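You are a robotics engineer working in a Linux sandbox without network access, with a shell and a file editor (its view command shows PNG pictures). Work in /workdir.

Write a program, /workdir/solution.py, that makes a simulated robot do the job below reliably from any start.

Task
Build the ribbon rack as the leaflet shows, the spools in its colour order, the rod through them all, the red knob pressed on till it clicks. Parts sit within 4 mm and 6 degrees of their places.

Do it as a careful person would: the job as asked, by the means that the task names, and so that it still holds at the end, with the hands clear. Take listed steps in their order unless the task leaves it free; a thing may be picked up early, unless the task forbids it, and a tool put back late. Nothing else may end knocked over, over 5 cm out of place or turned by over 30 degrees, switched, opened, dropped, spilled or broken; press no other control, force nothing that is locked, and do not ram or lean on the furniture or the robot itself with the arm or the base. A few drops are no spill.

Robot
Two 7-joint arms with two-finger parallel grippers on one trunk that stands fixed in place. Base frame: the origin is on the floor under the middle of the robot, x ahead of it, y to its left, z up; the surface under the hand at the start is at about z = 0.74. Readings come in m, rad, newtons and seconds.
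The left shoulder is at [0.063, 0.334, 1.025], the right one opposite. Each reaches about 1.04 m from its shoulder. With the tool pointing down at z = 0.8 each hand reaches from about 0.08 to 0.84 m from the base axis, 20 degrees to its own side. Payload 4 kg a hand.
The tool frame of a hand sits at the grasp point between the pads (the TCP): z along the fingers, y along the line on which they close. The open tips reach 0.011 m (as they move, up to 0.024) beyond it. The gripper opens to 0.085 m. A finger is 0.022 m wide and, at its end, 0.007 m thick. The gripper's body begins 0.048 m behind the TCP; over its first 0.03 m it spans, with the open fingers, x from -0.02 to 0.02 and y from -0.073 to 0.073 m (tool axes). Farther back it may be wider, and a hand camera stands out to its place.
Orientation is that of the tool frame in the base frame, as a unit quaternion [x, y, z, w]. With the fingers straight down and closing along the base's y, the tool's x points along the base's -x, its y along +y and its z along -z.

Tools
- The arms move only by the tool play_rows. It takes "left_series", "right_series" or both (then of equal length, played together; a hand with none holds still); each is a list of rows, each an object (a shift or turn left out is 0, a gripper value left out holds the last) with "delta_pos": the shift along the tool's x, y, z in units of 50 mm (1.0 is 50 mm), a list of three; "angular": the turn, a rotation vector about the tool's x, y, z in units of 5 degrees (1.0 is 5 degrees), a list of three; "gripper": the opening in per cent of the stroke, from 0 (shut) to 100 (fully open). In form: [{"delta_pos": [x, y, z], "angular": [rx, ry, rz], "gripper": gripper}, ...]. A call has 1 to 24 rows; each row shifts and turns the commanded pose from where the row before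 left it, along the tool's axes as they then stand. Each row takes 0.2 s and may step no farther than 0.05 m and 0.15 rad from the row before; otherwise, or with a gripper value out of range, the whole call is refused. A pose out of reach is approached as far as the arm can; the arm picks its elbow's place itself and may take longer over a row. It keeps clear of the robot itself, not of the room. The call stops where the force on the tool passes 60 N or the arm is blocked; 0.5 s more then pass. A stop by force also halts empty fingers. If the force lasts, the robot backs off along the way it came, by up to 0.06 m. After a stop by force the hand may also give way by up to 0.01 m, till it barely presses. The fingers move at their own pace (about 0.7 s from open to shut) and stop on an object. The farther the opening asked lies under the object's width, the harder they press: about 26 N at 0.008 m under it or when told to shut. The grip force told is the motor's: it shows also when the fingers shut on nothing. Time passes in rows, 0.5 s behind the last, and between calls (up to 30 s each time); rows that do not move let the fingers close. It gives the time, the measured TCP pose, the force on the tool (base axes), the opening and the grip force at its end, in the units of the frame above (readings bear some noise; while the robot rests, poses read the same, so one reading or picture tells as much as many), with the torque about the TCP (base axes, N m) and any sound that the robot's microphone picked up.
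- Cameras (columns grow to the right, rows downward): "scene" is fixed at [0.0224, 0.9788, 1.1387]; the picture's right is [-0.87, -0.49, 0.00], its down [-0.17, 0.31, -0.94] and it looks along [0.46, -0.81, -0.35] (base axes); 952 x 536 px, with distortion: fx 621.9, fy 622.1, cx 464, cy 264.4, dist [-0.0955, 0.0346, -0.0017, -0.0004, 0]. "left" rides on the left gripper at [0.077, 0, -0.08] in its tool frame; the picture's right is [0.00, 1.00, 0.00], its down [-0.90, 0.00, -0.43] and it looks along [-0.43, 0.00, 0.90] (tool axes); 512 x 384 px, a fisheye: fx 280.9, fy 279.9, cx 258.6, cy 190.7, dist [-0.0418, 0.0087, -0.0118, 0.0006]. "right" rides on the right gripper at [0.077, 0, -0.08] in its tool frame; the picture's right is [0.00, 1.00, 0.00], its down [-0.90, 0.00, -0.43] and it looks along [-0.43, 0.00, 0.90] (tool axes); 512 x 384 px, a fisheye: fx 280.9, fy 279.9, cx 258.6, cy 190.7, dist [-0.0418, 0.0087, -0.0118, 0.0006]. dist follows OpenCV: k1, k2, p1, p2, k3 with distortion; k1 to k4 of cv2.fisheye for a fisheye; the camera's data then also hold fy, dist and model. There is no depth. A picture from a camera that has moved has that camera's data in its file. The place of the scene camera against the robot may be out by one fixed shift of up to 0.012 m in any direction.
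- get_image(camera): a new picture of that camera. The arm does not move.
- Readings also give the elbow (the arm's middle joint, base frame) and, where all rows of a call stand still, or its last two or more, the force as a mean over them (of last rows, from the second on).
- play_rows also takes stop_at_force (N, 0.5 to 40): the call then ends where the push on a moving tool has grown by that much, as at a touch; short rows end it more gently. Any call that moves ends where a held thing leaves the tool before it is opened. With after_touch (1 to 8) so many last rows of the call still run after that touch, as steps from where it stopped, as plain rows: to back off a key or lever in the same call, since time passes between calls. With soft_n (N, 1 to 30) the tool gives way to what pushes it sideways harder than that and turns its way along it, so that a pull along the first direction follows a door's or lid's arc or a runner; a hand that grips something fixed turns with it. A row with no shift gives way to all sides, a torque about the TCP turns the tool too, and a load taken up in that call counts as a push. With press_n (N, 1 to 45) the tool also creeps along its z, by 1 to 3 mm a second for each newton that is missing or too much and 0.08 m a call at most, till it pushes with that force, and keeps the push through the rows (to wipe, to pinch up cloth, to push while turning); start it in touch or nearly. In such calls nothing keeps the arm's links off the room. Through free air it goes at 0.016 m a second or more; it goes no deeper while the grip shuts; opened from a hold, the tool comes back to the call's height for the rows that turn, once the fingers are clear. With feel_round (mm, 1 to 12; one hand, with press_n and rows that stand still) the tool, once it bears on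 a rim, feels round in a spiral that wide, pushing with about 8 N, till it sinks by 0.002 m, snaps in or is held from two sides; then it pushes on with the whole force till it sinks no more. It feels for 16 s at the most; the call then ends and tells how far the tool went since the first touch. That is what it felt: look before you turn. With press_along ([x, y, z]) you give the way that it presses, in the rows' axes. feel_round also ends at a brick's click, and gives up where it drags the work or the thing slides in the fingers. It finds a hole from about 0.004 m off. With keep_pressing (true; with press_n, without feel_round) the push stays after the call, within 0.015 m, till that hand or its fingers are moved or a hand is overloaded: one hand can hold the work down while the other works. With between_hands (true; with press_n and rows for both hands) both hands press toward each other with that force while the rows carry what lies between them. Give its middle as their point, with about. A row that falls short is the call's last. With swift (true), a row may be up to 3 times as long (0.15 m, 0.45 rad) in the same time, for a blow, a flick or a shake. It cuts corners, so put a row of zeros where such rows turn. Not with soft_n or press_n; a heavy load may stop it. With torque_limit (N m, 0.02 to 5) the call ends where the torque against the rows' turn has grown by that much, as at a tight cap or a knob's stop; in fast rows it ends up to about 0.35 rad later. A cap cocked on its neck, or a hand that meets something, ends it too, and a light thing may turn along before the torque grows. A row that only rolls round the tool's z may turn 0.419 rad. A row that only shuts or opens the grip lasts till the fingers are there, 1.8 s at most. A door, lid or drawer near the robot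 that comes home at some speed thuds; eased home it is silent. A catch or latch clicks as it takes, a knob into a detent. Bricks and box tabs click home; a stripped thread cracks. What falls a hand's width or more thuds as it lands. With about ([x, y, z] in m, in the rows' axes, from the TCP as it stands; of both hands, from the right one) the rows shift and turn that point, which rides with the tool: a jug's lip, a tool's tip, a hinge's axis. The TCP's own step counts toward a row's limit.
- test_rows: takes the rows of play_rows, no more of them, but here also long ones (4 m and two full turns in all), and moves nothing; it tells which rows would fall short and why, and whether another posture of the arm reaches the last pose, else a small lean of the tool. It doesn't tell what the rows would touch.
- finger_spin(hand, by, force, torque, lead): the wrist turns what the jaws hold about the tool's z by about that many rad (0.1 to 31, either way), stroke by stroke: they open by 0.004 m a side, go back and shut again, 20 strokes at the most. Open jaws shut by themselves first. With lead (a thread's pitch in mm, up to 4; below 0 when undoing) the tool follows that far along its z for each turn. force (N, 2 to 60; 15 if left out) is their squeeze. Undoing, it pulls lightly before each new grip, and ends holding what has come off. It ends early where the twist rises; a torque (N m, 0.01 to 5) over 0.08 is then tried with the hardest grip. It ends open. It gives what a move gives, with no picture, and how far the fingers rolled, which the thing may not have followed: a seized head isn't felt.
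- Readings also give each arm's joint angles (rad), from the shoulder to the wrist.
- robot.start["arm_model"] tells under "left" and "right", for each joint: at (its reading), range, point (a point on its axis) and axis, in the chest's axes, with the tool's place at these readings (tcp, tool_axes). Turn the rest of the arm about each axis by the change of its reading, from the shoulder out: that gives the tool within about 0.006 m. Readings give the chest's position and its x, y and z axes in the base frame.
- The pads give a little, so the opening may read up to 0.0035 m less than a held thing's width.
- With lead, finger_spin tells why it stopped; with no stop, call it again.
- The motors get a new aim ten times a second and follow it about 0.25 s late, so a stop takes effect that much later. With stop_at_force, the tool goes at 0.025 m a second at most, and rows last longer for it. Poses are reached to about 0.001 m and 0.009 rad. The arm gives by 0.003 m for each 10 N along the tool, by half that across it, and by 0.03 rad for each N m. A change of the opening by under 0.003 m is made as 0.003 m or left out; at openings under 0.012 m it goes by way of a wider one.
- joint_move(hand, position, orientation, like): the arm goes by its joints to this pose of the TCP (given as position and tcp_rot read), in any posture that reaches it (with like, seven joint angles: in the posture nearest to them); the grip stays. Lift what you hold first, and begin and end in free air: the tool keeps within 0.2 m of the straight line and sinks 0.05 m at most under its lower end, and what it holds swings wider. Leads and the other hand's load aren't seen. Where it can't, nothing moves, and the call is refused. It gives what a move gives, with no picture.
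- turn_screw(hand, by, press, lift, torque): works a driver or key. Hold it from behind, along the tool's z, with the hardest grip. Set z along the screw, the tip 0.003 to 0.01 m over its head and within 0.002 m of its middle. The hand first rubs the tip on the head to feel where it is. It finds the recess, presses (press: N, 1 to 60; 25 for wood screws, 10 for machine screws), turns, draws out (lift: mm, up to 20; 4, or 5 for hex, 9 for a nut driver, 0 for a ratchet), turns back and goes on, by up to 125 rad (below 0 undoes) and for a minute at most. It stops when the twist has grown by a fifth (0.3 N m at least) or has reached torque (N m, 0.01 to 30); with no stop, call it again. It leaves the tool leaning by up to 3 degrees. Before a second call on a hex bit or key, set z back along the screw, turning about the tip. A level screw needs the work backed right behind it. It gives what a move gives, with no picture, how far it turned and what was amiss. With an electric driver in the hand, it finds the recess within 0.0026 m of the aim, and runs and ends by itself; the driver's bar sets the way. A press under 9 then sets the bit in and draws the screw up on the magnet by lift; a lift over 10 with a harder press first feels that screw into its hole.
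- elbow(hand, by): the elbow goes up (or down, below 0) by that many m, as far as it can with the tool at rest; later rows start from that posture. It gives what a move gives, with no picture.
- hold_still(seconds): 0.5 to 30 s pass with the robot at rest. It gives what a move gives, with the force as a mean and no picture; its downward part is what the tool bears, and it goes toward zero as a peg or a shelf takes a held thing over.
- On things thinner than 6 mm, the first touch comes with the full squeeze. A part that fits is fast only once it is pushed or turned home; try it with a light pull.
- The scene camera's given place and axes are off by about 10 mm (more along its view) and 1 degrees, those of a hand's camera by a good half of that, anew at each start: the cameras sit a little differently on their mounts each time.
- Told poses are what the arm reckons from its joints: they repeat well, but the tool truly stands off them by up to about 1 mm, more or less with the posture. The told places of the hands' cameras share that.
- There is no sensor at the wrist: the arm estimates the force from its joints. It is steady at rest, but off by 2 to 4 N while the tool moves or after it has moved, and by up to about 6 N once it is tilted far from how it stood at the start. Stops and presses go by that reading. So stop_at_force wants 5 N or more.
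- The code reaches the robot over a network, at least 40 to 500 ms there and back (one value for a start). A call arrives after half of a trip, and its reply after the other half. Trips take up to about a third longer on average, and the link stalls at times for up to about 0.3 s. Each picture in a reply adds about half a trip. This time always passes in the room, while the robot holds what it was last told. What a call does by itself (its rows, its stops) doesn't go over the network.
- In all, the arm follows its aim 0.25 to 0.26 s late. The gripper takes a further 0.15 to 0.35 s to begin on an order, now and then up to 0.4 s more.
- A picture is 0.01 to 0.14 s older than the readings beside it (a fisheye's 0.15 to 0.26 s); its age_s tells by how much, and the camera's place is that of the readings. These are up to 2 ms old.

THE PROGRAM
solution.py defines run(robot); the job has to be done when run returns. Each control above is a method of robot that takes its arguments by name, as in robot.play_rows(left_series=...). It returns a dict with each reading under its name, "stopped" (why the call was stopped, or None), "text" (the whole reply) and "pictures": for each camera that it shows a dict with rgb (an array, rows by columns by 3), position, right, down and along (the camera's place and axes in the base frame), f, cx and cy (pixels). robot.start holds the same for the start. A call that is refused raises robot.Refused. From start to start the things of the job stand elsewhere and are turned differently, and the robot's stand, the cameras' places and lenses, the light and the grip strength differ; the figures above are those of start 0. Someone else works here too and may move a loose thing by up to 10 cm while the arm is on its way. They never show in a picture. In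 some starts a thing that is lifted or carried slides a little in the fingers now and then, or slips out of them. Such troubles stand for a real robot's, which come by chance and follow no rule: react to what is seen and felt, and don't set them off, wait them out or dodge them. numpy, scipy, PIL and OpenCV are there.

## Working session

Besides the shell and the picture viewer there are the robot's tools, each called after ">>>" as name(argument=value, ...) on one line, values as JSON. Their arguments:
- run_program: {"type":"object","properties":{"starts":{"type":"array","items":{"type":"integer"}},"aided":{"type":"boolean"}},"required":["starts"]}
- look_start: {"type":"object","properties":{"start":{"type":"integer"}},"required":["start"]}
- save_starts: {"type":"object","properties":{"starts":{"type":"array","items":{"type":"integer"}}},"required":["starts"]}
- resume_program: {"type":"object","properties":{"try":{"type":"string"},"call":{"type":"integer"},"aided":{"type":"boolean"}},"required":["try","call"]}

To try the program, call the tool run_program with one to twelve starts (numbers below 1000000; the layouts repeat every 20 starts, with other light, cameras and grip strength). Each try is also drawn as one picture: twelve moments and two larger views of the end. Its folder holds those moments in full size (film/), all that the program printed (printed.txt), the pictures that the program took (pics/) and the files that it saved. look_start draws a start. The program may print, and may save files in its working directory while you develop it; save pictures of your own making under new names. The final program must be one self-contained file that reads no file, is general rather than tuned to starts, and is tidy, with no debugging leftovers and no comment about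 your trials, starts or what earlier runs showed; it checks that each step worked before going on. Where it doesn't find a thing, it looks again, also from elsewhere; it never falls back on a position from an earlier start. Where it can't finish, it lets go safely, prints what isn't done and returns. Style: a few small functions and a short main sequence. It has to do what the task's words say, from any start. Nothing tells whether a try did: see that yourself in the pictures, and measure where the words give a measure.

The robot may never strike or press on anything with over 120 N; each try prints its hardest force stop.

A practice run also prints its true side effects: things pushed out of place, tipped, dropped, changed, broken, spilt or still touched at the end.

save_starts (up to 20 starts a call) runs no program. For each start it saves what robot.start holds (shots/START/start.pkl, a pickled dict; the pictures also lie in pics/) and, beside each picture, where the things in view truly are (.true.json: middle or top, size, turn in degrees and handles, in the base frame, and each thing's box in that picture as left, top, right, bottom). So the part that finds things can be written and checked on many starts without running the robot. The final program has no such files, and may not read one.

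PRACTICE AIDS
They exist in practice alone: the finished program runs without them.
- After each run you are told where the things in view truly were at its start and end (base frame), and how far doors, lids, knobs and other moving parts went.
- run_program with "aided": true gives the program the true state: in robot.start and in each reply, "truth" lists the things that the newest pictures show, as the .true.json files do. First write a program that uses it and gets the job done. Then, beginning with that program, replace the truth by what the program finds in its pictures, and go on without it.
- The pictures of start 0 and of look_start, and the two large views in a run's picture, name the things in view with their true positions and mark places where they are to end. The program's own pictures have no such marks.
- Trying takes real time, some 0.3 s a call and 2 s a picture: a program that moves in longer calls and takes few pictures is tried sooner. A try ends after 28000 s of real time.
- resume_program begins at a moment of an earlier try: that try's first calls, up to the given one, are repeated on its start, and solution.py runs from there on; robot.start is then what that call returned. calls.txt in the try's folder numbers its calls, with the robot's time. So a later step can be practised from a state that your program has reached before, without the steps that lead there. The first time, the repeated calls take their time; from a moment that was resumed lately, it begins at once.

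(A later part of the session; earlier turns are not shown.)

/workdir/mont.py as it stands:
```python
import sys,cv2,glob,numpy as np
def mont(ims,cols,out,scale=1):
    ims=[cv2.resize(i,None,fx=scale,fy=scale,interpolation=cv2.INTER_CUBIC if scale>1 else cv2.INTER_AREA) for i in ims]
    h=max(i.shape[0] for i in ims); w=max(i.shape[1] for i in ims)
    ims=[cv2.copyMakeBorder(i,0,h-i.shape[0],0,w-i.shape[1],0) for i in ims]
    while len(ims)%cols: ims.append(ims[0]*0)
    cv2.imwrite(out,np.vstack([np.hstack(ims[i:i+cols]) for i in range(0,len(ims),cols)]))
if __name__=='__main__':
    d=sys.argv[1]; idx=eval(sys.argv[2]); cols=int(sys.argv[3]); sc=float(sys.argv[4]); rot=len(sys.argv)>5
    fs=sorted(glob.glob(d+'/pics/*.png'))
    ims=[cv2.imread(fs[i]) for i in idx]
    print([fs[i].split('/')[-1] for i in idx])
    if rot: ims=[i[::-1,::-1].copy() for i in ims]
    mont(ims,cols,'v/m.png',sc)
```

```bash
cd /workdir && cat src/d_hand.py src/e_task.py; cat build.sh dev.py
```

```text
# ---------------------------------------------------------------- moving

class Trouble(Exception):
    """A step did not turn out as it should."""


class Hand:
    """One arm with its gripper and camera."""

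    def __init__(self, robot, side, readings):
        self.robot, self.side, self.readings = robot, side, readings
        self.sign = 1 if side == "left" else -1
        self.shoulder = np.array([62.0, 334.0 * self.sign, 1025.0])
        self.correction = np.eye(4)
        self.aim = self.pose
        self.load = None

    @property
    def pose(self):
        pose = shift(*1000 * np.asarray(self.readings[self.side + "_position"]))
        pose[:3, :3] = Rotation.from_quat(self.readings[self.side + "_tcp_rot"]).as_matrix()
        return pose

    @property
    def position(self):
        return self.pose[:3, 3]

    @property
    def width(self):
        return 1000 * self.readings[self.side + "_grip_width"]

    @property
    def force(self):
        return np.asarray(self.readings[self.side + "_contact_force"])

    def span(self, tool):
        """How far from the shoulder the wrist would be with the tool at this pose."""
        return np.linalg.norm(carry(tool, (0, 0, -310)) - self.shoulder)

    def bearing(self, tool):
        return np.degrees(np.arctan2(*(tool[:3, 3] - self.shoulder)[1::-1]))

    def twist(self, tool):
        """About how far the wrist would be turned from the middle of its range."""
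        return wrap(stance(tool)[1] - self.bearing(tool) - 180)

    def reaches(self, tool):
        return 250 < self.span(tool) < 720 and abs(self.twist(tool)) < 150

    def eased(self, tool):
        """The pose, leant as far as it takes for the arm to reach it with ease."""
        across = unit(np.cross(tool[:3, 3] - self.shoulder, UP))
        for _ in range(20):
            excess = self.span(tool) - np.clip(self.span(tool), 290, 700)
            tool = nudged(tool, np.r_[0, 0, 0, 2 * across * np.sign(excess)])
        return tool

    def look(self):
        picture = self.robot.get_image(camera=self.side)["pictures"][self.side]
        return View(picture, self.correction, self.pose, self.width)

    def look_from(self, tool):
        self.travel(self.eased(tool))
        return self.look()

    def play(self, poses, opening=None, **options):
        """Goes through the poses, one to a row. Returns whether a touch that was asked for stopped it."""
        for first in range(0, len(poses), 24):
            rows = []
            for pose in poses[first:first + 24]:
                step, self.aim = offset(self.aim, pose).round(5), pose
                rows.append({"delta_pos": (step[:3] / 50).tolist(), "angular": (step[3:] / 5).tolist()})
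            if opening is not None:
                rows[0]["gripper"] = float(np.clip(opening / 0.85, 0, 100))
            self.readings.update(self.robot.play_rows(**{self.side + "_series": rows}, **options))
            stop = self.readings["stopped"] or ""
            if stop or "press_n" in options:
                self.aim = self.pose if "measured one" in stop else shift(*self.position - self.aim[:3, 3]) @ self.aim
            if self.load and (self.width < self.load.grasp.width - 3.5 or "left the tool" in stop):
                self.load.lose(self.position)
                self.grip(self.load.grasp.width + 4)
                raise Trouble("it slipped out of the fingers")
            if stop and not options:
                raise Trouble(stop)
            if stop:
                return True
        return False

    def grip(self, opening):
        self.load = None
        self.play([self.aim], opening)

    def slide(self, by, pace=30.0, **options):
        """Shifts the tool without turning it, which keeps its orientation exactly."""
        count = max(1, int(np.ceil(np.linalg.norm(by) / pace)))
        return self.play([shift(*np.asarray(by) * (i + 1) / count) @ self.aim for i in range(count)], **options)

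    def feel(self, by, force=7.0):
        """Shifts the tool slowly till it touches something."""
        return self.slide(by, 2.5 if np.linalg.norm(by) < 40 else 5.0, stop_at_force=force)

    def settle(self, position, within=0.3):
        for slack in np.linspace(1, 2, 6):
            miss = position - self.position
            if np.linalg.norm(miss) < slack * within:
                return
            self.slide(miss * (1 if np.linalg.norm(miss) > 1 else 0.7), 15)
            if np.linalg.norm(position - self.position) > 4:
                raise Trouble(f"the {self.side} hand is held up")

    def move(self, target, opening=None, extra_turn=0.0):
        """Goes straight to a pose. The wrist turns the way that keeps it clear of its stops."""
        for extra in (extra_turn, 0.0):
            self.aim = shift(*self.position - self.aim[:3, 3]) @ self.aim
            start, end = (np.r_[t[:3, 3], stance(t)[0], self.bearing(t) + 180 + self.twist(t)] for t in (self.aim, target))
            start[6] -= extra
            way, tilt, spin = map(np.linalg.norm, np.split(end - start, [3, 6]))
            steps = np.linspace(start, end, int(max(way / (25 if self.load else 40), (tilt + spin) / 8)) + 2)[1:]
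            self.play([shift(*s[:3]) @ turn(*s[3:6]) @ pointing_down((0, 0, 0), s[6]) for s in steps], opening)
            miss = offset(target, self.pose)
            if np.linalg.norm(miss[:3]) < 3 and np.linalg.norm(miss[3:]) < 2:
                return
        raise Trouble(f"the {self.side} hand did not get where it should")

    def cruising(self, tool):
        """The pose, raised till the hand and its load clear everything on the table."""
        under = carry(tool @ self.load.grip, self.load.shape.corners) if self.load else carry(tool, [(0, 0, 24)])
        return shift(z=max(0, CLEAR - min(under[:, 2].min(), carry(tool, WRIST.corners)[:, 2].min()))) @ tool

    def rise(self):
        height = self.cruising(self.pose)[2, 3] - self.position[2]
        if height > 3:
            self.slide(height * UP, 20)

    def travel(self, target):
        """Goes over everything on the table to this pose, or to a point above it. Empty fingers open."""
        if np.linalg.norm(offset(self.cruising(target), self.pose)) > 3 or not self.load and self.width < 80:
            self.rise()
            self.move(self.cruising(target), None if self.load else 85)

    def align(self, target, within):
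        """Goes to a pose, and comes at it anew till it is turned right to within these angles about x, y and z."""
        self.move(target)
        for slack in np.linspace(1, 2, 12):
            miss = offset(target, self.pose)
            if np.all(abs(target[:3, :3] @ miss[3:]) < slack * np.asarray(within)):
                return
            self.aim = target @ nudge(0.3 * miss)
            self.play([target @ turn(z=1.5), target])

    def unwind(self, position):
        """Turns the wrist to the middle of its range, going by its joint's own reading."""
        twist = -self.sign * np.degrees(self.readings[self.side + "_joint angles"][6])
        self.move(pointing_down(position, 180), 85, 360 * round((self.twist(self.aim) - twist) / 360))


# ---------------------------------------------------------------- knowing where things are

class Part:
    def __init__(self, name, shape, hand, place):
        self.name, self.shape, self.hand, self.place = name, shape, hand, place
        self.kind = KINDS[name.split()[-1]]
        self.pose = self.near = self.holder = self.grasp = self.grip = None
        self.done, self.failures = False, 0

    def lose(self, near):
        self.pose, self.near, self.done = None, near, False


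class Bench:
    """The two hands, the base and the parts."""

    def __init__(self, robot):
        readings = dict(robot.start)
        self.hands = self.left, self.right = left, right = Hand(robot, "left", readings), Hand(robot, "right", readings)
        self.base = shift(490, 80, DECK)
        self.ends = [Part(f"{side} end", END, left, shift(0, y, 26)) for side, y in (("right", -96), ("left", 96))]
        self.spools = [Part(f"{colour} spool", SPOOLS[colour], right, shift(0, 72.5 - 29 * i, 29.5))
                       for i, colour in enumerate(ORDER)]
        self.bars = [Part(f"{side} bar", BAR, left, shift(x, 0, 19)) for side, x in (("far", 49), ("near", -49))]
        self.rod, self.knob = Part("rod", ROD, left, shift(0, 4, 29.5)), Part("knob", KNOB, right, shift(0, -115, 29.5))
        self.parts = self.ends + self.spools + self.bars + [self.rod, self.knob]

    def other(self, hand):
        return self.right if hand is self.left else self.left

    def bearer(self, part):
        return next((hand for hand in self.hands if hand.load is part), None)

    def where(self, part):
        if self.bearer(part):
            return self.bearer(part).pose @ part.grip
        return self.base @ part.place if part.done else part.pose

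    def things(self, *but):
        things = [(p.shape, self.where(p)) for p in self.parts if p not in but and p.pose is not None]
        return things + ([] if BASE in but else [(BASE, self.base)])

    def park(self, hand, work=None):
        """Takes a hand out of the way of the rack, and of the place where the other one is to work."""
        y = max(hand.sign * self.base[1, 3], -np.inf if work is None else hand.sign * work[1])
        hand.travel(hand.eased(pointing_down((490, hand.sign * (round(y, -1) + 300), TABLE + 250), 180)))

    def rack_model(self, view, camera, base):
        """The wooden pieces of the rack as built so far, in the form that fit() takes."""
        built = [p for p in self.parts if p.done]
        rack = [(BASE, base)] + [(p.shape, base @ p.place) for p in built]
        around = self.things(BASE, *built) + [(gripper(round(h.width)), h.pose) for h in self.hands if h.load] + view.gripper
        return [(view, camera, *piece, rack[:i] + rack[i + 1:] + around)
                for i, piece in enumerate(rack) if piece[0] in (BASE, END, BAR)]


def look_round(bench, spot):
    """Three pictures of a spot on the table, from different sides."""
    hand = bench.left if spot[1] > bench.base[1, 3] else bench.right
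    bench.park(bench.other(hand), spot)
    return [hand.look_from(pointing_down((spot[0] + x, spot[1] + hand.sign * y, TABLE + 190), 180))
            for x, y in ((-45, -110), (60, 20), (-45, 150))]


def spot_base(bench, view):
    """Where the base roughly is, by one picture."""
    pose, _ = search([view], bench.base[:3, 3], BASE, [UPRIGHT], bench.things(BASE, *(p for p in bench.parts if p.done)))
    if pose is None:
        raise Trouble("the base is nowhere to be seen")
    sight = pose[:3, 3] - view.camera[:3, 3]
    return level(shift(*sight * (DECK - pose[2, 3]) / sight[2]) @ pose, 180)


def calibrate(bench, hand):
    """Finds the base, and from several pictures of it how the hand's camera really sits."""
    views = [hand.look()]
    bench.base = base = spot_base(bench, views[0])
    bench.park(bench.other(hand))
    for yaw, x, y, z in ((180, 0, -70 * hand.sign, 170), (110, -20, -30, 150), (180, -60, 50 * hand.sign, 75), (270, 40, 0, 130), (270, -60, 40, 150)):
        hand.move(hand.eased(pointing_down(base[:3, 3] + (x, y, z), yaw)))
        views.append(hand.look())

    def model(x):
        return [(v, shift(*x[12 + 3 * i:15 + 3 * i]) @ v.told @ nudge(x), BASE, nudged(base, x[6:]), v.gripper)
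                for i, v in enumerate(views)]

    x, matched, expected = fit(model, [6, 6, 6, 0.7, 0.7, 0.7, 9, 9, 0.05, 0.05, 0.05, 3] + [0.3] * 3 * len(views),
                               (25, 20, 12, 6, 3, 2, 2))
    log('calib', hand.side, x[:6], matched, expected - matched, nudged(base, x[6:]))
    bench.park(hand)
    if np.any(matched < 0.7 * expected):
        raise Trouble("the pictures of the base do not agree")
    hand.correction, bench.base = nudge(x), level(nudged(base, x[6:]))


def run(robot): pass
cd /workdir; cat src/[a-z]_*.py > core.py; echo "def log(*a): pass" >> core.py
[ "$1" = dev ] && cat src/[a-z]_*.py $2 dev.py > solution.py
[ "$1" = final ] && cat src/[a-z]_*.py | grep -v '^ *log(' > solution.py
exit 0


# ---- DEV ONLY
import pickle as _pk, traceback as _tb
_S = {'truth': [], 'n': 0, 'shots': [], 'last': {}, 'f': None, 'first': [], 'heard': []}
def _fmt(a):
    if isinstance(a, np.ndarray) and a.shape == (4, 4):
        s = '<%.1f %.1f %.1f h%.2f>' % (*a[:3, 3], heading(a))
        T = [t for t in _S['truth'] if 'board' not in t['name']]
        if T:
            t = min(T, key=lambda t: np.linalg.norm(np.array(t['centre']) * 1000 - a[:3, 3]))
            s += '{%s %s y%s t%s}' % (t['name'][:9], [round(c * 1000) for c in t['centre']], t['yaw'], t['tilt'])
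        return s
    if isinstance(a, np.ndarray): return '[' + ' '.join('%g' % v for v in np.round(a.astype(float), 2).ravel()) + ']'
    if isinstance(a, (float, np.floating)): return '%.2f' % a
    return str(a)
def _short(t): return '%s %s y%s t%s' % (t['name'].replace('ribbon ', '')[:11], [round(c * 1000) for c in t['centre']], t['yaw'], t['tilt'])
def _changes():
    """things that are neither where first seen nor on the rack"""
    out = []
    for t in _S['truth']:
        if not any(f['name'] == t['name'] and np.linalg.norm(np.subtract(f['centre'], t['centre'])) < 0.006 for f in _S['first']):
            if 'base' in t['name'] or not _err(t) < 3.5: out.append(_short(t))
    return '; '.join(out)
def _err(t):
    b = _S.get('base')
    if b is None: return 999
    B = shift(*np.array(b['centre'][:2]) * 1000, 754) @ turn(z=wrap(b['yaw'] + 90, 180))
    p = carry(np.linalg.inv(B), np.array(t['centre']) * 1000); n = t['name']
    G = {'rack end': [(0, 96, 26), (0, -96, 26)], 'guide bar': [(49, 0, 19), (-49, 0, 19)], 'spool rod': [(0, 4.5, 29.5)], 'red end knob': [(0, -114.5, 29.5)]}
    G.update({c + ' ribbon spool': [(0, 72.5 - 29 * i, 29.5)] for i, c in enumerate(ORDER)})
    return min([np.linalg.norm(p - g) for g in G.get(n, [])] + [999])
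def log(*a):
    a = ['|' + _changes() if isinstance(x, str) and x == 'TRUTH' else x for x in a]
    if isinstance(a[0], str) and a[0] == 'VERDICT':
        a += [_S['last']['clock'], _S['heard']] + ['%s:%.1f' % (t['name'][:3], _err(t)) for t in _S['truth'] if _err(t) < 999] + ['|' + _changes()]
    _S['f'].write('#%d p%d ' % (_S['n'], len(_S['shots']) - 1) + ' '.join(_fmt(x) for x in a) + '\n'); _S['f'].flush()
def _note(r):
    if r.get('truth'):
        _S['truth'] = r['truth']; known = {f['name'] for f in _S['first']}
        _S['first'] += [t for t in r['truth'] if t['name'] not in known]
        _S['base'] = next((t for t in r['truth'] if 'base' in t['name']), _S.get('base'))
class _Proxy:
    def __init__(s, r):
        s.r = r; s.start = r.start; s.Refused = r.Refused; _S['last'].update(r.start); s.c = open('trace.txt', 'w'); _note(r.start)
    def __getattr__(s, name):
        def call(**k):
            r = getattr(s.r, name)(**k); _S['n'] += 1
            _note(r)
            _S['heard'] += [l[7:] + str(_S['n']) for l in r['text'].split('\n') if l.startswith('heard')]
            if name == 'get_image':
                _S['shots'].append((k['camera'], r, dict(_S['last'], pictures=None, arm_model=None)))
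                s.c.write('%d picture p%d %s\n' % (_S['n'], len(_S['shots']) - 1, k['camera']))
            else:
                _S['last'].update(r); h = k.get('hand') or ('left' if 'left_series' in k else 'right')
                extra = [l for l in r['text'].split('\n') if not l.startswith(('clock', 'left_', 'right_', 'chest', 'left joints', 'right joints'))]
                s.c.write('%d t%s %s %s %s F%s w%s %s %s\n' % (_S['n'], r['clock'], h[0], _fmt(np.array(r[h + '_position']) * 1000), r[h + '_tcp_rot'], r[h + '_contact_force'], r[h + '_grip_width'], {a: b for a, b in k.items() if 'series' not in a} or '', extra or ''))
            s.c.flush(); return r
        return call
_run = run
def run(robot):
    _S['f'] = open('log.txt', 'w')
    try: _run(_Proxy(robot))
    except Exception: log(_tb.format_exc()); print('CRASH')
    finally: _pk.dump(_S['shots'], open('shots.pkl', 'wb'))
```

```bash
cd /workdir && cat src_v1/e_task.py; cat src_v1/b_parts.py
```

```text
# ---------------------------------------------------------------- the work

DECK, AXLE = TABLE + 14, 29.5


class Part:
    def __init__(self, name, shape, hand, stored, grasp, width, place):
        self.name, self.shape, self.hand, self.stored = name, shape, hand, stored
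        self.grasp, self.width, self.place = grasp, width, place
        self.pose = self.grip = None
        self.done = False


def pinch(point, yaw, width, depth, lean=0.0):
    """The tool pose whose fingertips reach this far past the point."""
    return pointing_down(point, yaw, lean) @ shift(z=depth - fingertip(width))


def level(pose, period=180.0):
    return shift(*pose[:3, 3]) @ turn(z=wrap(heading(pose), period))


class Bench:
    def __init__(self, robot):
        readings = dict(robot.start)
        self.left, self.right = left, right = Hand(robot, "left", readings), Hand(robot, "right", readings)
        self.base = None
        self.ends = [Part(f"{side} end", END, left, 44, pinch((0, 0, 38), 180, 10, 33), 10, shift(0, y, 26))
                     for side, y in (("right", -96), ("left", 96))]
        self.spools = [Part(f"{colour} spool", SPOOLS[colour], right, 35, pinch((0, 0, 0), 270, 58, 12), 58,
                            shift(0, 72.5 - 29 * i, AXLE)) for i, colour in enumerate(ORDER)]
        self.bars = [Part(f"{side} bar", BAR, left, 17, pinch((0, 16, 11), 270, 5, 14), 5, shift(x, 0, 19))
                     for side, x in (("far", 49), ("near", -49))]
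        self.rod = Part("rod", ROD, left, 24, pinch((0, 113, 0), 270, 26, 10, 20), 26, shift(0, 4, AXLE))
        self.knob = Part("knob", KNOB, right, 25, pinch((0, -3, 0), 270, 26, 4.5, -5), 26, shift(0, -115, AXLE))
        self.parts = self.ends + self.spools + self.bars + [self.rod, self.knob]

    def other(self, hand):
        return self.right if hand is self.left else self.left

    def where(self, part):
        if part.hand.load is part:
            return part.hand.pose @ part.grip
        return self.base @ part.place if part.done else part.pose

    def things(self, but=None):
        things = [(p.shape, self.where(p)) for p in self.parts if p is not but and p.pose is not None]
        return things + ([(BASE, self.base)] if but is not BASE and self.base is not None else [])

    def park(self, hand):
        y = 80 if self.base is None else self.base[1, 3]
        target = hand.eased(pointing_down((490, y + 290 * hand.sign, TABLE + 290), 180))
        if np.linalg.norm(offset(target, hand.pose)) > 15:
            hand.rise(TABLE + 160)
            hand.move(target, None if hand.load else 85)

    def rack(self):
        return [(BASE, np.eye(4))] + [(p.shape, p.place) for p in self.parts if p.done]

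    def rack_model(self, view, camera, base, colour=None):
        rack = [(shape, base @ place) for shape, place in self.rack()]
        around = [(p.shape, self.where(p)) for p in self.parts if p.pose is not None and not p.done]
        around += [(gripper(round(hand.width)), hand.pose) for hand in (self.left, self.right)] + view.gripper
        return [(view, camera, *piece, rack[:i] + rack[i + 1:] + around)
                for i, piece in enumerate(rack) if colour in (None, piece[0].colour)]


def calibrate(bench, hand):
    views = [hand.look()]
    base = level(search(views[0], BASE, [shift(z=DECK)], [])[0][2])
    base[2, 3] = DECK
    bench.base = base
    bench.park(bench.other(hand))
    for yaw, x, y, z in ((180, 0, -70 * hand.sign, 170), (110, -20, -30, 150), (180, -60, 50 * hand.sign, 75), (270, 40, 0, 130), (270, -60, 40, 150)):
        hand.move(hand.eased(pointing_down(base[:3, 3] + (x, y, z), yaw)))
        views.append(hand.look())

    def model(x):
        return [(v, shift(*x[12 + 3 * i:15 + 3 * i]) @ v.told @ nudge(x), BASE, nudged(base, x[6:]), v.gripper)
                for i, v in enumerate(views)]

    x, matched, expected = fit(model, [6, 6, 6, 0.7, 0.7, 0.7, 9, 9, 0.05, 0.05, 0.05, 3] + [0.3] * 3 * len(views),
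                               (25, 20, 12, 6, 3, 2, 2))
    log('calib', hand.side, x[:6], matched, expected - matched, nudged(base, x[6:]))
    bench.park(hand)
    if np.any(matched < 0.7 * expected):
        raise Trouble("the pictures of the base do not agree")
    hand.correction, bench.base = nudge(x), level(nudged(base, x[6:]))


def survey(bench, hand):
    view = hand.look()
    for shape, parts in itertools.groupby([p for p in bench.parts if p.hand is hand and not p.done], lambda p: p.shape):
        parts = list(parts)
        for part in parts:
            part.pose = None
        found = search(view, shape, [shift(z=TABLE + parts[0].stored)], bench.things())[:len(parts)]
        found.sort(key=lambda f: f[2][1, 3] if shape is END else -f[2][0, 3])
        for part, (overlap, share, pose) in zip(parts, found):
            pose[2, 3] = TABLE + part.stored
            part.pose = level(pose, 360 if shape is ROD else 90 if shape is KNOB else 180)
            log('survey', part.name, overlap, share, part.pose)


def sight_base(bench, hand):
    """Finds the rack anew. Returns how far it has moved."""
    view = hand.look()
    x, matched, expected = fit(lambda x: bench.rack_model(view, view.camera, nudged(bench.base, x), "wood"),
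                               (10, 10, 0.03, 0.03, 0.03, 3), (25, 12, 6, 3, 2, 2))
    log('base', hand.side, matched.sum(), expected.sum(), x[[0, 1, 5]], nudged(bench.base, x))
    if matched.sum() < 0.5 * expected.sum():
        raise Trouble("the base is not where it was")
    bench.base = level(nudged(bench.base, x))
    return np.linalg.norm(x[:2])


def pick(bench, part):
    hand = part.hand
    if part.pose is None:
        raise Trouble("it was not found")
    if part in bench.spools:
        grasps = [pinch((0, 0, 0), 270, 58, 12, lean) for lean in (0, -10, -20, -30)]
        part.grasp = next(g for g in grasps if hand.span(shift(z=70) @ bench.base @ part.place @ g) < 715)
    hand.rise(TABLE + 130)
    opening = part.width + (14 if part.width > 20 else 22)
    above = shift(z=max(60, TABLE + 125 - (part.pose @ part.grasp)[2, 3]))
    hand.move(above @ part.pose @ part.grasp, 85)
    for height in (45, 0):
        pose, share = refine(hand.look(), part.shape, part.pose, bench.things(part))
        log('pick', part.name, share, offset(part.pose, pose)[[0, 1, 5]], pose)
        if share < 0.6:
            raise Trouble("it is not where it was")
        part.pose = level(pose, 360)
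        if height:
            hand.move(shift(z=height) @ part.pose @ part.grasp, opening)
    target = (part.pose @ part.grasp)[:3, 3]
    hand.settle(target + 42 * UP, 0.5)
    if hand.feel(target - hand.position):
        raise Trouble("something is in the fingers' way")
    hand.grip(0)
    log('gripped', hand.width, offset(part.pose @ part.grasp, hand.pose))
    if abs(hand.width - part.width) > 1.5:
        hand.grip(opening)
        raise Trouble("the fingers did not close on it")
    hand.load, part.grip = part, np.linalg.inv(part.grasp)
    hand.slide(20 * UP, 8)


def measure(bench, part, *lookouts):
    """Finds how the part sits in the fingers and where the base stands, in the same pictures."""
    hand, helper = part.hand, bench.other(part.hand)
    views = [hand.look()]
    for lookout in lookouts:
        helper.move(helper.eased(bench.base @ lookout), 85)
        views.append(helper.look())
    around, tool = bench.things(part) + views[0].gripper, hand.pose

    def model(x):
        cameras = [shift(*x[12 + 3 * i:15 + 3 * i]) @ view.camera for i, view in enumerate(views)]
        return ([(v, c, part.shape, tool @ nudge(x) @ part.grip, around + v.gripper) for v, c in zip(views, cameras)]
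                + [e for v, c in zip(views, cameras) for e in bench.rack_model(v, c, nudged(bench.base, x[6:]), "wood")])

    spread = [3, 0.6, 3, 0.3, 4, 1, 5, 5, 0.03, 0.03, 0.03, 3, 0, 0, 0] + [0.7, 0.7, 0.5] * len(lookouts)
    x, matched, expected = fit(model, spread, (12, 8, 5, 3, 2, 2))
    log('measure', part.name, x[:6], x[[6, 7, 11]], matched, expected, hand.pose @ nudge(x) @ part.grip)
    count = len(views)
    if matched[:count].sum() < 0.45 * expected[:count].sum():
        raise Trouble("it has shifted in the fingers")
    part.grip = nudge(x) @ part.grip
    if matched[count:].sum() < 0.5 * expected[count:].sum() - 20:
        raise Trouble("the base is not where it was")
    bench.base = level(nudged(bench.base, x[6:]))


def tool_for(bench, part, away=(0, 0, 0)):
    return bench.base @ shift(*away) @ part.place @ np.linalg.inv(part.grip)


def astray(bench, part):
    """How far the part is from its place, in the rack's axes."""
    return offset(bench.base @ part.place, bench.where(part))


def bring(bench, part, away, point=(0, 0, 0)):
    """Shifts the held part till this point of it lies so far from its place."""
    hand = part.hand
    hand.settle(hand.position + carry(bench.base @ shift(*away) @ part.place, point) - carry(bench.where(part), point))


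def convey(bench, part, away):
    target = tool_for(bench, part, away)
    part.hand.rise(target[2, 3])
    part.hand.move(target)


def lower(bench, part, clear):
    hand = part.hand
    bring(bench, part, (0, 0, clear))
    stop = hand.feel(-(clear + 3) * UP)
    log('down', stop, astray(bench, part))
    if astray(bench, part)[2] > 6 and part.shape is END:
        hand.play([hand.aim] * 2, press_n=8, feel_round=3)
        log('felt round', astray(bench, part))
    if astray(bench, part)[2] > 6:
        raise Trouble("it did not go in")
    hand.grip(part.width + 7)
    part.pose = bench.base @ part.place
    hand.slide(55 * UP, 15)
    pose, share = refine(hand.look(), part.shape, part.pose, bench.things(part), (2, 2, 2, 2, 2, 2), (6, 3, 2))
    log('placed', part.name, part.pose, share, offset(part.pose, pose))
    part.done = True


def seat_end(bench, end):
    bench.park(bench.right)
    convey(bench, end, (0, 150 - end.place[1, 3], 45))
    measure(bench, end, pointing_down((-20, -50, 150), 180))
    bench.park(bench.right)
    convey(bench, end, (0, 0, 45))
    end.hand.align(tool_for(bench, end, (0, 0, 32)), (0.4, 0.4, 0.3))
    bring(bench, end, (-22, 0, 32))
    sight_base(bench, end.hand)
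    bring(bench, end, (0, 0, 32))
    lower(bench, end, 16)


def seat_spool(bench, spool):
    bench.park(bench.left)
    convey(bench, spool, (0, 0, 70))
    measure(bench, spool)
    spool.hand.align(tool_for(bench, spool, (0, 0, 70)), (1, 1, 1))
    lower(bench, spool, 25)


def seat_bar(bench, bar):
    bench.park(bench.right)
    convey(bench, bar, (0, 0, 65))
    measure(bench, bar, pointing_down((bar.place[0, 3] + 30, -170, 150), 180))
    bar.hand.align(tool_for(bench, bar, (0, 0, 40)), (0.3, 1, 0.15))
    lower(bench, bar, 26)


def thread_rod(bench, rod):
    hand = rod.hand
    convey(bench, rod, (0, 250, 20))
    measure(bench, rod, pointing_down((75, 70, 100), 160), pointing_down((-50, 70, 120), 160))
    bench.right.move(bench.right.eased(bench.base @ pointing_down((-40, -60, 140), 180)))
    hand.align(tool_for(bench, rod, (0, 240, 0)), (0.2, 2, 0.2))
    bring(bench, rod, (0, 224, 0), (0, -121, 0))
    sight_base(bench, bench.right)
    try:
        for y in (204, 180, 150, 120, 90, 60, 35, 14, 0):
            stop = hand.feel(bench.base[:3, 1] * (y - astray(bench, rod)[1]))
            log('rod', stop, astray(bench, rod), bench.where(rod))
            if sight_base(bench, bench.right) > 5:
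                raise Trouble("it does not go through")
    except Trouble:
        hand.slide(bench.where(rod)[:3, 1] * (240 - astray(bench, rod)[1]), 8)
        raise
    rod.done = True


def press_knob(bench, knob):
    hand, hands = knob.hand, (bench.right, bench.left)
    convey(bench, knob, (0, -32, 45))
    hand.align(tool_for(bench, knob, (0, -32, 0)), (1, 1, 1))
    measure(bench, knob)
    hand.align(tool_for(bench, knob, (0, -30, 0)), (1, 1, 1))
    bring(bench, knob, (0, -22, 0), (0, 12, 0))
    along = bench.base[:3, 1]
    hand.feel(28 * along)
    log('knob', astray(bench, knob), bench.where(knob))
    clicked = False
    for pusher in hands * 25:
        pusher.slide(-2 * pusher.sign * along)
        squeeze = (bench.left.force - bench.right.force) @ along / 2
        if clicked or squeeze > 34:
            break
        clicked = any(sound in hand.readings["text"] for sound in ("snap", "click"))
    log('pressed', clicked, squeeze, astray(bench, knob), bench.where(knob))
    for puller in hands * 25:
        puller.slide(np.clip(squeeze / 2, 2, 6) * puller.sign * along)
        squeeze = (bench.left.force - bench.right.force) @ along / 2
        if squeeze < -5:
            break
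    log('pulled', squeeze, astray(bench, knob), bench.where(knob))
    for hand in hands:
        hand.slide(-2.5 * hand.sign * along)
    for hand in hands:
        hand.grip(40)
    knob.done = clicked


def attempt(bench, part, put):
    for _ in range(3):
        try:
            if part.hand.load is not part:
                pick(bench, part)
            return put(bench, part)
        except Trouble as trouble:
            log('TROUBLE', part.name, trouble, 'TRUTH')
            part.hand.rise(TABLE + 140)
            part.hand.look()
            if not part.hand.load:
                bench.park(part.hand)
                survey(bench, part.hand)
            log('TRUTH')
    raise Trouble(part.name)


def run(robot):
    bench = Bench(robot)
    for hand in (bench.right, bench.left):
        hand.unwind((490, 80 + 290 * hand.sign, TABLE + 320))
    for hand in (bench.right, bench.left):
        for _ in range(3):
            try:
                calibrate(bench, hand)
                break
            except Trouble as trouble:
                log('TROUBLE', trouble, 'TRUTH')
        survey(bench, hand)
    try:
        for parts, put in ((bench.ends, seat_end), (bench.spools, seat_spool), (bench.bars, seat_bar),
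                           ([bench.rod], thread_rod), ([bench.knob], press_knob)):
            for part in parts:
                attempt(bench, part, put)
    except Trouble as trouble:
        log('GAVE UP', trouble)
        if bench.rod.done:
            bench.left.grip(40)
    for hand in (bench.right, bench.left):
        bench.park(hand)
        hand.look()
    log('VERDICT')


def mirrored(solids, axes):
    return solids + [solid * axes for solid in solids]


BASE = Shape("wood", [box((-62, 62), (-112, 112), (-14, 0)), box((-25, 25), (-88, 88), (0, 15))], spacing=3, floor=-1)
END = Shape("wood", [plate([(-37, -26), (37, -26), (37, 4), (26, 30), (13, 38), (-13, 38), (-26, 30), (-37, 4)], 5),
                     box((-20, 20), (-5, 5), (-38, -20)), box((-58, 58), (-5, 5), (-26, -8))]
            + mirrored([box((30, 46), (-5, 5), (-20, 4)), box((52, 58), (-5, 5), (-20, 4))], (-1, 1, 1)))
BAR = Shape("walnut", [box((-2.5, 2.5), (-106, 106), (-1, 11)), box((-2.5, 2.5), (-90, 90), (-11, -1))], spacing=1.5)
ROD = Shape("wood", [lathe((-121, 2.7), (-116.5, 5.5), (100, 5.5)), lathe((97, 13), (119, 13), (121, 11))])
KNOB = Shape("red", [lathe((-12, 9.5), (-8.5, 13), (12, 13))], spacing=1.5)
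ORDER = ("pink", "orange", "yellow", "green", "blue", "purple")
SPOOLS = {colour: Shape(colour, [lathe((-11, 28.3), (11, 28.3), sides=48)],
                        mirrored([lathe((11, 29), (12, 29), sides=48)], (1, -1, 1)), 1.8) for colour in ORDER}


def fingertip(width):
    """How far the fingertips reach beyond the TCP at this opening."""
    return np.sqrt(57.15 ** 2 - (width / 2 - 5.2) ** 2) - 33.1


@functools.lru_cache(maxsize=None)
def gripper(width):
    tip, y = fingertip(width), width / 2
    pad = box((-10.6, 10.6), (y, y + 7), (tip - 37, tip))
    back = np.vstack([box((-7, 11.5), (y + 2, y + 8), (tip - 37, tip - 1)), box((7,), (y + 12,), (tip - 2,)),
                      box((-8, 9), (y + 17,), (tip - 38,))])
    link = np.vstack([box((-20.5, 20.5), (y + 1, y + 14), (tip - 38,)), box((-14, 14), (y + 32,), (tip - 45,)),
                      box((-21, 21), (6, 70), (-80,))])
    return Shape("black", mirrored([pad, back, link], (1, -1, 1)), spacing=6)
```

```bash
cd /workdir && cat collect.py; cat dbg.py; cat st.sh; cat pv.py
```

```text
def run(robot):
    bench = Bench(robot)
    rng = np.random.default_rng(int(robot.start['pictures']['left']['f'] * 1000))
    for hand in (bench.right, bench.left):
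        hand.unwind((490, 80 + 290 * hand.sign, TABLE + 320))
    for hand in (bench.right, bench.left):
        for _ in range(3):
            try:
                calibrate(bench, hand); break
            except Trouble: pass
    for hand in bench.hands:
        spot = bench.base[:3, 3] + (-35, 300 * hand.sign, 0)
        look_round(bench, spot); log('ROUND', 'stored', hand.side, spot)
    T = {}
    for s in _S['shots'][-6:]:
        for t in s[1]['truth']: T[(t['name'], tuple(t['centre']))] = t
    T = list(T.values())
    yaw = {h: wrap([t for t in T if n in t['name']][0]['yaw'], 90) for h, n in ((bench.left, 'parts board'), (bench.right, 'spool board'))}
    for part in bench.parts:
        w = part.name.split()
        key = {'end': 'rack end', 'bar': 'guide bar', 'rod': 'spool rod', 'knob': 'knob', 'spool': w[0]}[w[-1]]
        c = sorted([t for t in T if key in t['name']], key=lambda t: t['centre'][1] if w[-1] == 'end' else -t['centre'][0])
        t = c[w[0] in ('left', 'near')]
        part.pose = shift(*np.array(t['centre']) * 1000) @ turn(z=yaw[part.hand])
        log('STORED', part.name, part.pose)
    for part in bench.parts:
        hand = part.hand
        try:
            g = part.grasp = part.kind.holds[1 if part.shape in SPOOLS.values() else 0]
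            bench.park(bench.other(hand))
            hand.travel(part.pose @ g.pose)
            hand.move(shift(z=40) @ part.pose @ g.pose, g.width + 16)
            if hand.feel((part.pose @ g.pose)[:3, 3] - hand.position): raise Trouble('blocked')
            hand.grip(0)
            if abs(hand.width - g.width) > 2:
                hand.grip(g.width + 10); raise Trouble('missed')
            hand.load, part.grip = part, np.linalg.inv(g.pose)
            away = (0, 250, 0) if part is bench.rod else (0, -32, 0) if part is bench.knob else (0, 0, 0)
            target = bench.base @ shift(*away) @ part.place @ g.pose
            if rng.random() < 0.62 or away[1] or (part.shape is BAR and not all(e.done for e in bench.ends)):
                hand.rise()
                a, b = hand.aim, hand.cruising(target); d = offset(a, b)
                n = int(np.linalg.norm(d[:3]) / 25) + 1; k = rng.integers(0, n)
                rows = [{'delta_pos': (offset(a @ nudge(d * i / n), a @ nudge(d * (i + 1) / n))[:3] / 50).tolist(), 'angular': (d[3:] / n / 5).tolist()} for i in range(min(n, k + 5))]
                rows[k]['gripper'] = (g.width + 10) / 0.85
                hand.readings.update(robot.play_rows(**{hand.side + '_series': rows})); hand.load = None
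                hand.aim = a @ nudge(d * len(rows) / n) if not hand.readings['stopped'] else hand.pose
                raise Trouble('dropped')
            hand.travel(target)
            hand.align(shift(z=30) @ target, (.4, .4, .3)); hand.settle(target[:3, 3] + 25 * UP)
            hand.feel(-28 * UP)
            log('down', part.name, hand.position - target[:3, 3])
            if hand.position[2] > target[2, 3] + 4:
                hand.play([hand.aim] * 2, press_n=8, feel_round=3)
                log('felt round', part.name, hand.position - target[:3, 3], hand.readings['stopped'])
            hand.grip(g.width + 7); part.done = True
            log('PLACED', part.name, 'TRUTH')
        except Trouble as t:
            spot = hand.position
            for _ in range(2):
                try:
                    look_round(bench, spot); log('ROUND', t, part.name, spot); break
                except Trouble as t2: log('TROUBLE', t2)
    for hand in bench.hands:
        try:
            bench.park(bench.other(hand))
            hand.travel(shift(430, 30, TABLE + 180) @ turn(x=-90 * hand.sign) @ pointing_down((0, 0, 0), 180))
            log('present', hand.side, hand.position, np.degrees(hand.readings[hand.side + '_joint angles']), hand.readings[hand.side + '_elbow'])
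            o = bench.other(hand)
            for yaw_, lean in ((180, 0), (270, -20), (90, -20)):
                o.look_from(pointing_down((430, 30, TABLE + 300), yaw_, lean))
                log('  owner', yaw_, np.degrees(o.readings[o.side + '_joint angles']))
            bench.park(o); bench.park(hand)
        except Trouble as t: log('TROUBLE', t, hand.readings['text'][-300:])
    log('VERDICT')
from core import *
import pickle
from mont import mont
np.set_printoptions(precision=2,suppress=True,linewidth=170)
def draw(view,items,camera=None,scale=3,crop=None,others=()):
    camera=view.camera if camera is None else camera
    im=cv2.resize(np.clip(view.rgb[...,::-1],0,255).astype(np.uint8),None,fx=scale,fy=scale,interpolation=cv2.INTER_CUBIC)
    for shape,pose in items:
        P,px,n,cs=outline(view,camera,shape,pose,[o for o in others if o[0] is not shape])
        for u,v in px: cv2.circle(im,(int(round((u+.5)*scale-.5)),int(round((v+.5)*scale-.5))),1,(0,255,0),-1)
    if crop: im=im[crop[1]*scale:crop[3]*scale,crop[0]*scale:crop[2]*scale]
    return im
def toolpose(l,h):
    T=shift(*np.array(l[h+'_position'])*1000);T[:3,:3]=Rotation.from_quat(l[h+'_tcp_rot']).as_matrix();return T
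def mk(shot,c=np.eye(4)):
    h,r,l=shot; return View(r['pictures'][h],c,toolpose(l,h),l[h+'_grip_width']*1000)
def rect(view,pose,axes,ur,vr,w=0.0,s=6,grid=10):
    """picture laid on a plane of the pose's frame; axes e.g. (1,2): u along y, v along z"""
    u,v=np.meshgrid(np.arange(ur[0],ur[1],1/s),np.arange(vr[1],vr[0],-1/s))
    P=np.zeros(u.shape+(3,))+w; P[...,axes[0]]=u; P[...,axes[1]]=v
    im=cv2.remap(view.rgb,*view.pixels(carry(pose,P)).astype(np.float32).transpose(2,0,1),cv2.INTER_CUBIC)
    im=np.ascontiguousarray(np.clip(255*(im.clip(0,255)/255)**0.7,0,255).astype(np.uint8)[...,::-1])
    for a in range(int(np.ceil(ur[0]/grid))*grid,ur[1],grid):
        for b in range(int(np.ceil(vr[0]/grid))*grid,vr[1],grid): cv2.circle(im,(int((a-ur[0])*s),int((vr[1]-b)*s)),1,(255,255,0),-1)
        cv2.putText(im,str(a),(int((a-ur[0])*s)-8,12),0,0.4,(0,0,255),1)
    for b in range(int(np.ceil(vr[0]/grid))*grid,vr[1],grid): cv2.putText(im,str(b),(0,int((vr[1]-b)*s)+4),0,0.4,(0,0,255),1)
    return im
def load(run):
    import glob
    return pickle.load(open(glob.glob('runs/%s'%run)[0]+'/shots.pkl','rb'))
def show(v,shape,pose,others=(),scale=5,reach=3,pad=12):
    P,px,n,cs=outline(v,v.camera,shape,pose,list(others)+v.gripper)
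    im=cv2.resize(np.clip(255*(v.rgb[...,::-1]/255)**0.7,0,255).astype(np.uint8),None,fx=scale,fy=scale,interpolation=cv2.INTER_CUBIC)
    if len(P):
        w,g=find_edges(v,px,n,cs,reach)
        for (u,w_),c in [(p,(0,255,0)) for p in px]+[(p,(0,0,255)) for p in (px+w[:,None]*n)[g]]:
            cv2.circle(im,(int(round((u+.5)*scale-.5)),int(round((w_+.5)*scale-.5))),1,c,-1)
    q=v.pixels(carry(pose,shape.corners)); lo=np.clip(q.min(0)-pad,0,[490,360]).astype(int)*scale; hi=np.maximum(q.max(0)+pad,20).astype(int)*scale
    return im[lo[1]:hi[1],lo[0]:hi[0]]
def corr(run):
    import re
    out={}
    for l in open('runs/%s/log.txt'%run):
        m=re.search(r'calib (\w+) \[([^\]]*)\]',l)
        if m: out[m.group(1)]=nudge([float(a) for a in m.group(2).split()])
    return out
def entries(run,pat):
    import re
    for l in open('runs/%s/log.txt'%run):
        if pat in l:
            m=re.search(r'<([-\d.]+) ([-\d.]+) ([-\d.]+) h([-\d.]+)>',l); a=[float(x) for x in m.groups()] if m else [0]*4
            yield int(l.split()[1][1:]),shift(*a[:3])@turn(z=a[3]),l
class Run:
    def __init__(s,run): s.S=load(run); s.C=corr(run); s.run=run
    def v(s,i): return mk(s.S[i],s.C.get(s.S[i][0],np.eye(4)))
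    def e(s,pat): return list(entries(s.run,pat))
    def truth(s,i): return s.S[i][1].get('truth')
for d in runs/$1*; do echo "== $d"; grep -a -e TROUBLE -e 'GAVE UP' -e VERDICT -e Error -e 'felt round' -e ' |' $2 $d/log.txt | cut -c1-${W:-260}; done
# pv.py RUN "idx list" cols scale : montage of the program's own shots (p-index)
import sys,pickle,cv2,numpy as np
from mont import mont
import glob
run=glob.glob('runs/%s*'%sys.argv[1])[0]
S=pickle.load(open(run+'/shots.pkl','rb'))
ims=[]
for i in eval(sys.argv[2]):
    h,r,l=S[i]; im=np.asarray(r['pictures'][h]['rgb'],np.uint8)[...,::-1].copy()
    cv2.putText(im,'p%d %s'%(i,h[0]),(4,16),0,0.55,(0,0,255),2); ims.append(im)
mont(ims,int(sys.argv[3]),'v/m.png',float(sys.argv[4]))
```

```bash
cd /workdir && sed -i 's/carry(tool, WRIST.corners)/carry(tool, whole_hand(85).corners)/' src/d_hand.py && sh build.sh dev collect.py && python -m pyflakes solution.py 2>/dev/null; python -c "import solution" && rm -rf runs/013_*
```

```text
(no output)
```

>>> run_program(starts=[1], aided=true)

```text
start 1: the program ran to its end; ended at 449 s after 221 calls; force stops 0; side effects: rack yellow on the floor; picture: runs/014_start1/film.png
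truly, at the start (base frame, m): ribbon rack base middle [0.545, 0.071, 0.754], turned -91.0 degrees; rack end middle [0.579, 0.408, 0.784], turned -96.0 degrees; guide bar middle [0.482, 0.368, 0.757], turned -96.0 degrees; rack end middle [0.569, 0.309, 0.784], turned -96.0 degrees; guide bar middle [0.438, 0.372, 0.757], turned -96.0 degrees; pink ribbon spool middle [0.445, -0.23, 0.775], turned -167.0 degrees; orange ribbon spool middle [0.53, -0.149, 0.775], turned -167.0 degrees; yellow ribbon spool middle [0.556, -0.267, 0.775], turned -167.0 degrees; green ribbon spool middle [0.432, -0.171, 0.775], turned -167.0 degrees; blue ribbon spool middle [0.472, -0.347, 0.775], turned -167.0 degrees; purple ribbon spool middle [0.543, -0.208, 0.775], turned -167.0 degrees; spool rod middle [0.391, 0.377, 0.764], turned -110.0 degrees; red end knob middle [0.375, -0.215, 0.765], turned 103.0 degrees; white ribbon spool middle [0.459, -0.288, 0.775], turned -167.0 degrees; ribbon spool board middle [0.481, -0.253, 0.75], turned -77.0 degrees; rack parts board middle [0.502, 0.366, 0.75], turned -96.0 degrees
truly, at the end (base frame, m): ribbon rack base middle [0.545, 0.056, 0.754], turned -91.0 degrees; rack end middle [0.558, 0.257, 0.784], turned -94.0 degrees; guide bar middle [0.484, 0.226, 0.756], turned -73.0 degrees; rack end middle [0.559, 0.041, 0.774], turned -112.0 degrees; guide bar middle [0.43, 0.314, 0.756], turned -92.0 degrees; pink ribbon spool middle [0.497, -0.093, 0.755], turned 110.0 degrees; orange ribbon spool middle [0.545, 0.13, 0.781], turned -105.0 degrees; green ribbon spool middle [0.547, 0.058, 0.808], turned 180.0 degrees; blue ribbon spool middle [0.487, -0.224, 0.777], turned 70.0 degrees; purple ribbon spool middle [0.544, -0.209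, 0.775], turned -91.0 degrees; spool rod middle [0.554, 0.335, 0.801], turned -64.0 degrees; red end knob middle [0.438, -0.167, 0.759], turned -172.0 degrees; white ribbon spool middle [0.459, -0.288, 0.775], turned -168.0 degrees; rack parts board middle [0.502, 0.365, 0.75], turned -96.0 degrees; ribbon spool board middle [0.481, -0.253, 0.75], turned -77.0 degrees
```

```bash
cd /workdir && cut -c1-200 runs/014_start1/log.txt | grep -v STORED
```

```text
#14 p5 calib right [2.62 -0.48 0.44 0.12 -0.16 -0.23] [188 157 221 170 219 165] [1 0 0 0 0 0] <545.2 71.8 754.0 h-1.17>{ribbon ra [545, 71, 754] y-91.0 t0}
#27 p11 calib left [4.35 -3.39 -0.55 0.43 0.37 0.02] [158 157 224 167 230 93] [0 0 0 0 0 1] <544.8 71.4 754.0 h-1.37>{ribbon ra [545, 71, 754] y-91.0 t0}
#35 p14 ROUND stored left [509.76 371.36 754]
#42 p17 ROUND stored right [509.76 -228.64 754]
#56 p20 ROUND dropped right end [546.5 24 907.2]
#69 p23 ROUND dropped left end [549.3 190.6 905.7]
#82 p26 ROUND dropped pink spool [520.2 49.4 870.2]
#95 p29 ROUND dropped orange spool [544 114.3 871.6]
#110 p29 down yellow spool [-0.5 1.27 24.87]
#111 p29 felt round yellow spool [-10.7 2.77 18.27] stopped in row 2 (right hand): it sank and bears again, or is held from two sides; the commanded pose is now the measured one
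#112 p29 PLACED yellow spool |rack base [545, 56, 754] y-91.0 t0; rack end [559, 258, 784] y-94.0 t0; rack end [559, 40, 774] y-114.0 t90; pink spool [497, -93, 755] y109.0 t173; orange spoo [545, 130
#125 p29 down green spool [-0.11 -0.24 25.27]
#126 p29 felt round green spool [0.59 1.46 25.07] None
#127 p29 PLACED green spool |rack base [545, 56, 754] y-91.0 t0; rack end [559, 258, 784] y-94.0 t0; rack end [559, 41, 774] y-112.0 t90; pink spool [497, -93, 755] y109.0 t173; orange spoo [545, 130,
#140 p32 ROUND dropped blue spool [513.4 -136.6 871.4]
#150 p35 ROUND blocked purple spool [544.4 -208.5 815.7]
#163 p38 ROUND dropped far bar [568 155.4 872.4]
#175 p41 ROUND dropped near bar [466.3 250.4 870.6]
#187 p44 ROUND dropped rod [553 442.9 866.5]
#200 p47 ROUND dropped knob [505.2 -111.6 871.3]
#202 p47 present left [429.9 30.4 920.2] [-19.82 64.57 -24.69 118.37 -81.19 68.12 87.49] [0.415, 0.4641, 1.2081]
#204 p48   owner 180 [40.39 29.62 -6.42 68.12 3.32 82.39 -46.93]
#206 p49   owner 270 [12.38 23.72 -32.6 85.2 -2.81 60.91 49.79]
#209 p50   owner 90 [58.61 41.83 18.22 50.31 2.12 103.08 -133.5]
#212 p50 present right [431.4 31 920.8] [-17.99 68.81 -36.21 117.28 -87.32 56.38 89.9] [0.4299, -0.457, 1.18]
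#214 p51   owner 180 [36.38 23.49 -3.61 77.69 1.38 78.72 -39.88]
#216 p52   owner 270 [57.41 34.89 19.42 63.6 4.18 96.2 -130.18]
#219 p53   owner 90 [10.03 18.11 -23.89 91.27 -10.89 61.48 62.22]
#221 p53 VERDICT 448.50 ['thud63', 'thud76', 'thud114'] rac:105.7 gui:170.4 rac:82.7 gui:266.0 pin:228.7 ora:30.6 gre:29.6 blu:243.4 pur:192.7 spo:275.2 red:153.0 |rack base [545, 56, 754] y-91.0 t0; 
```

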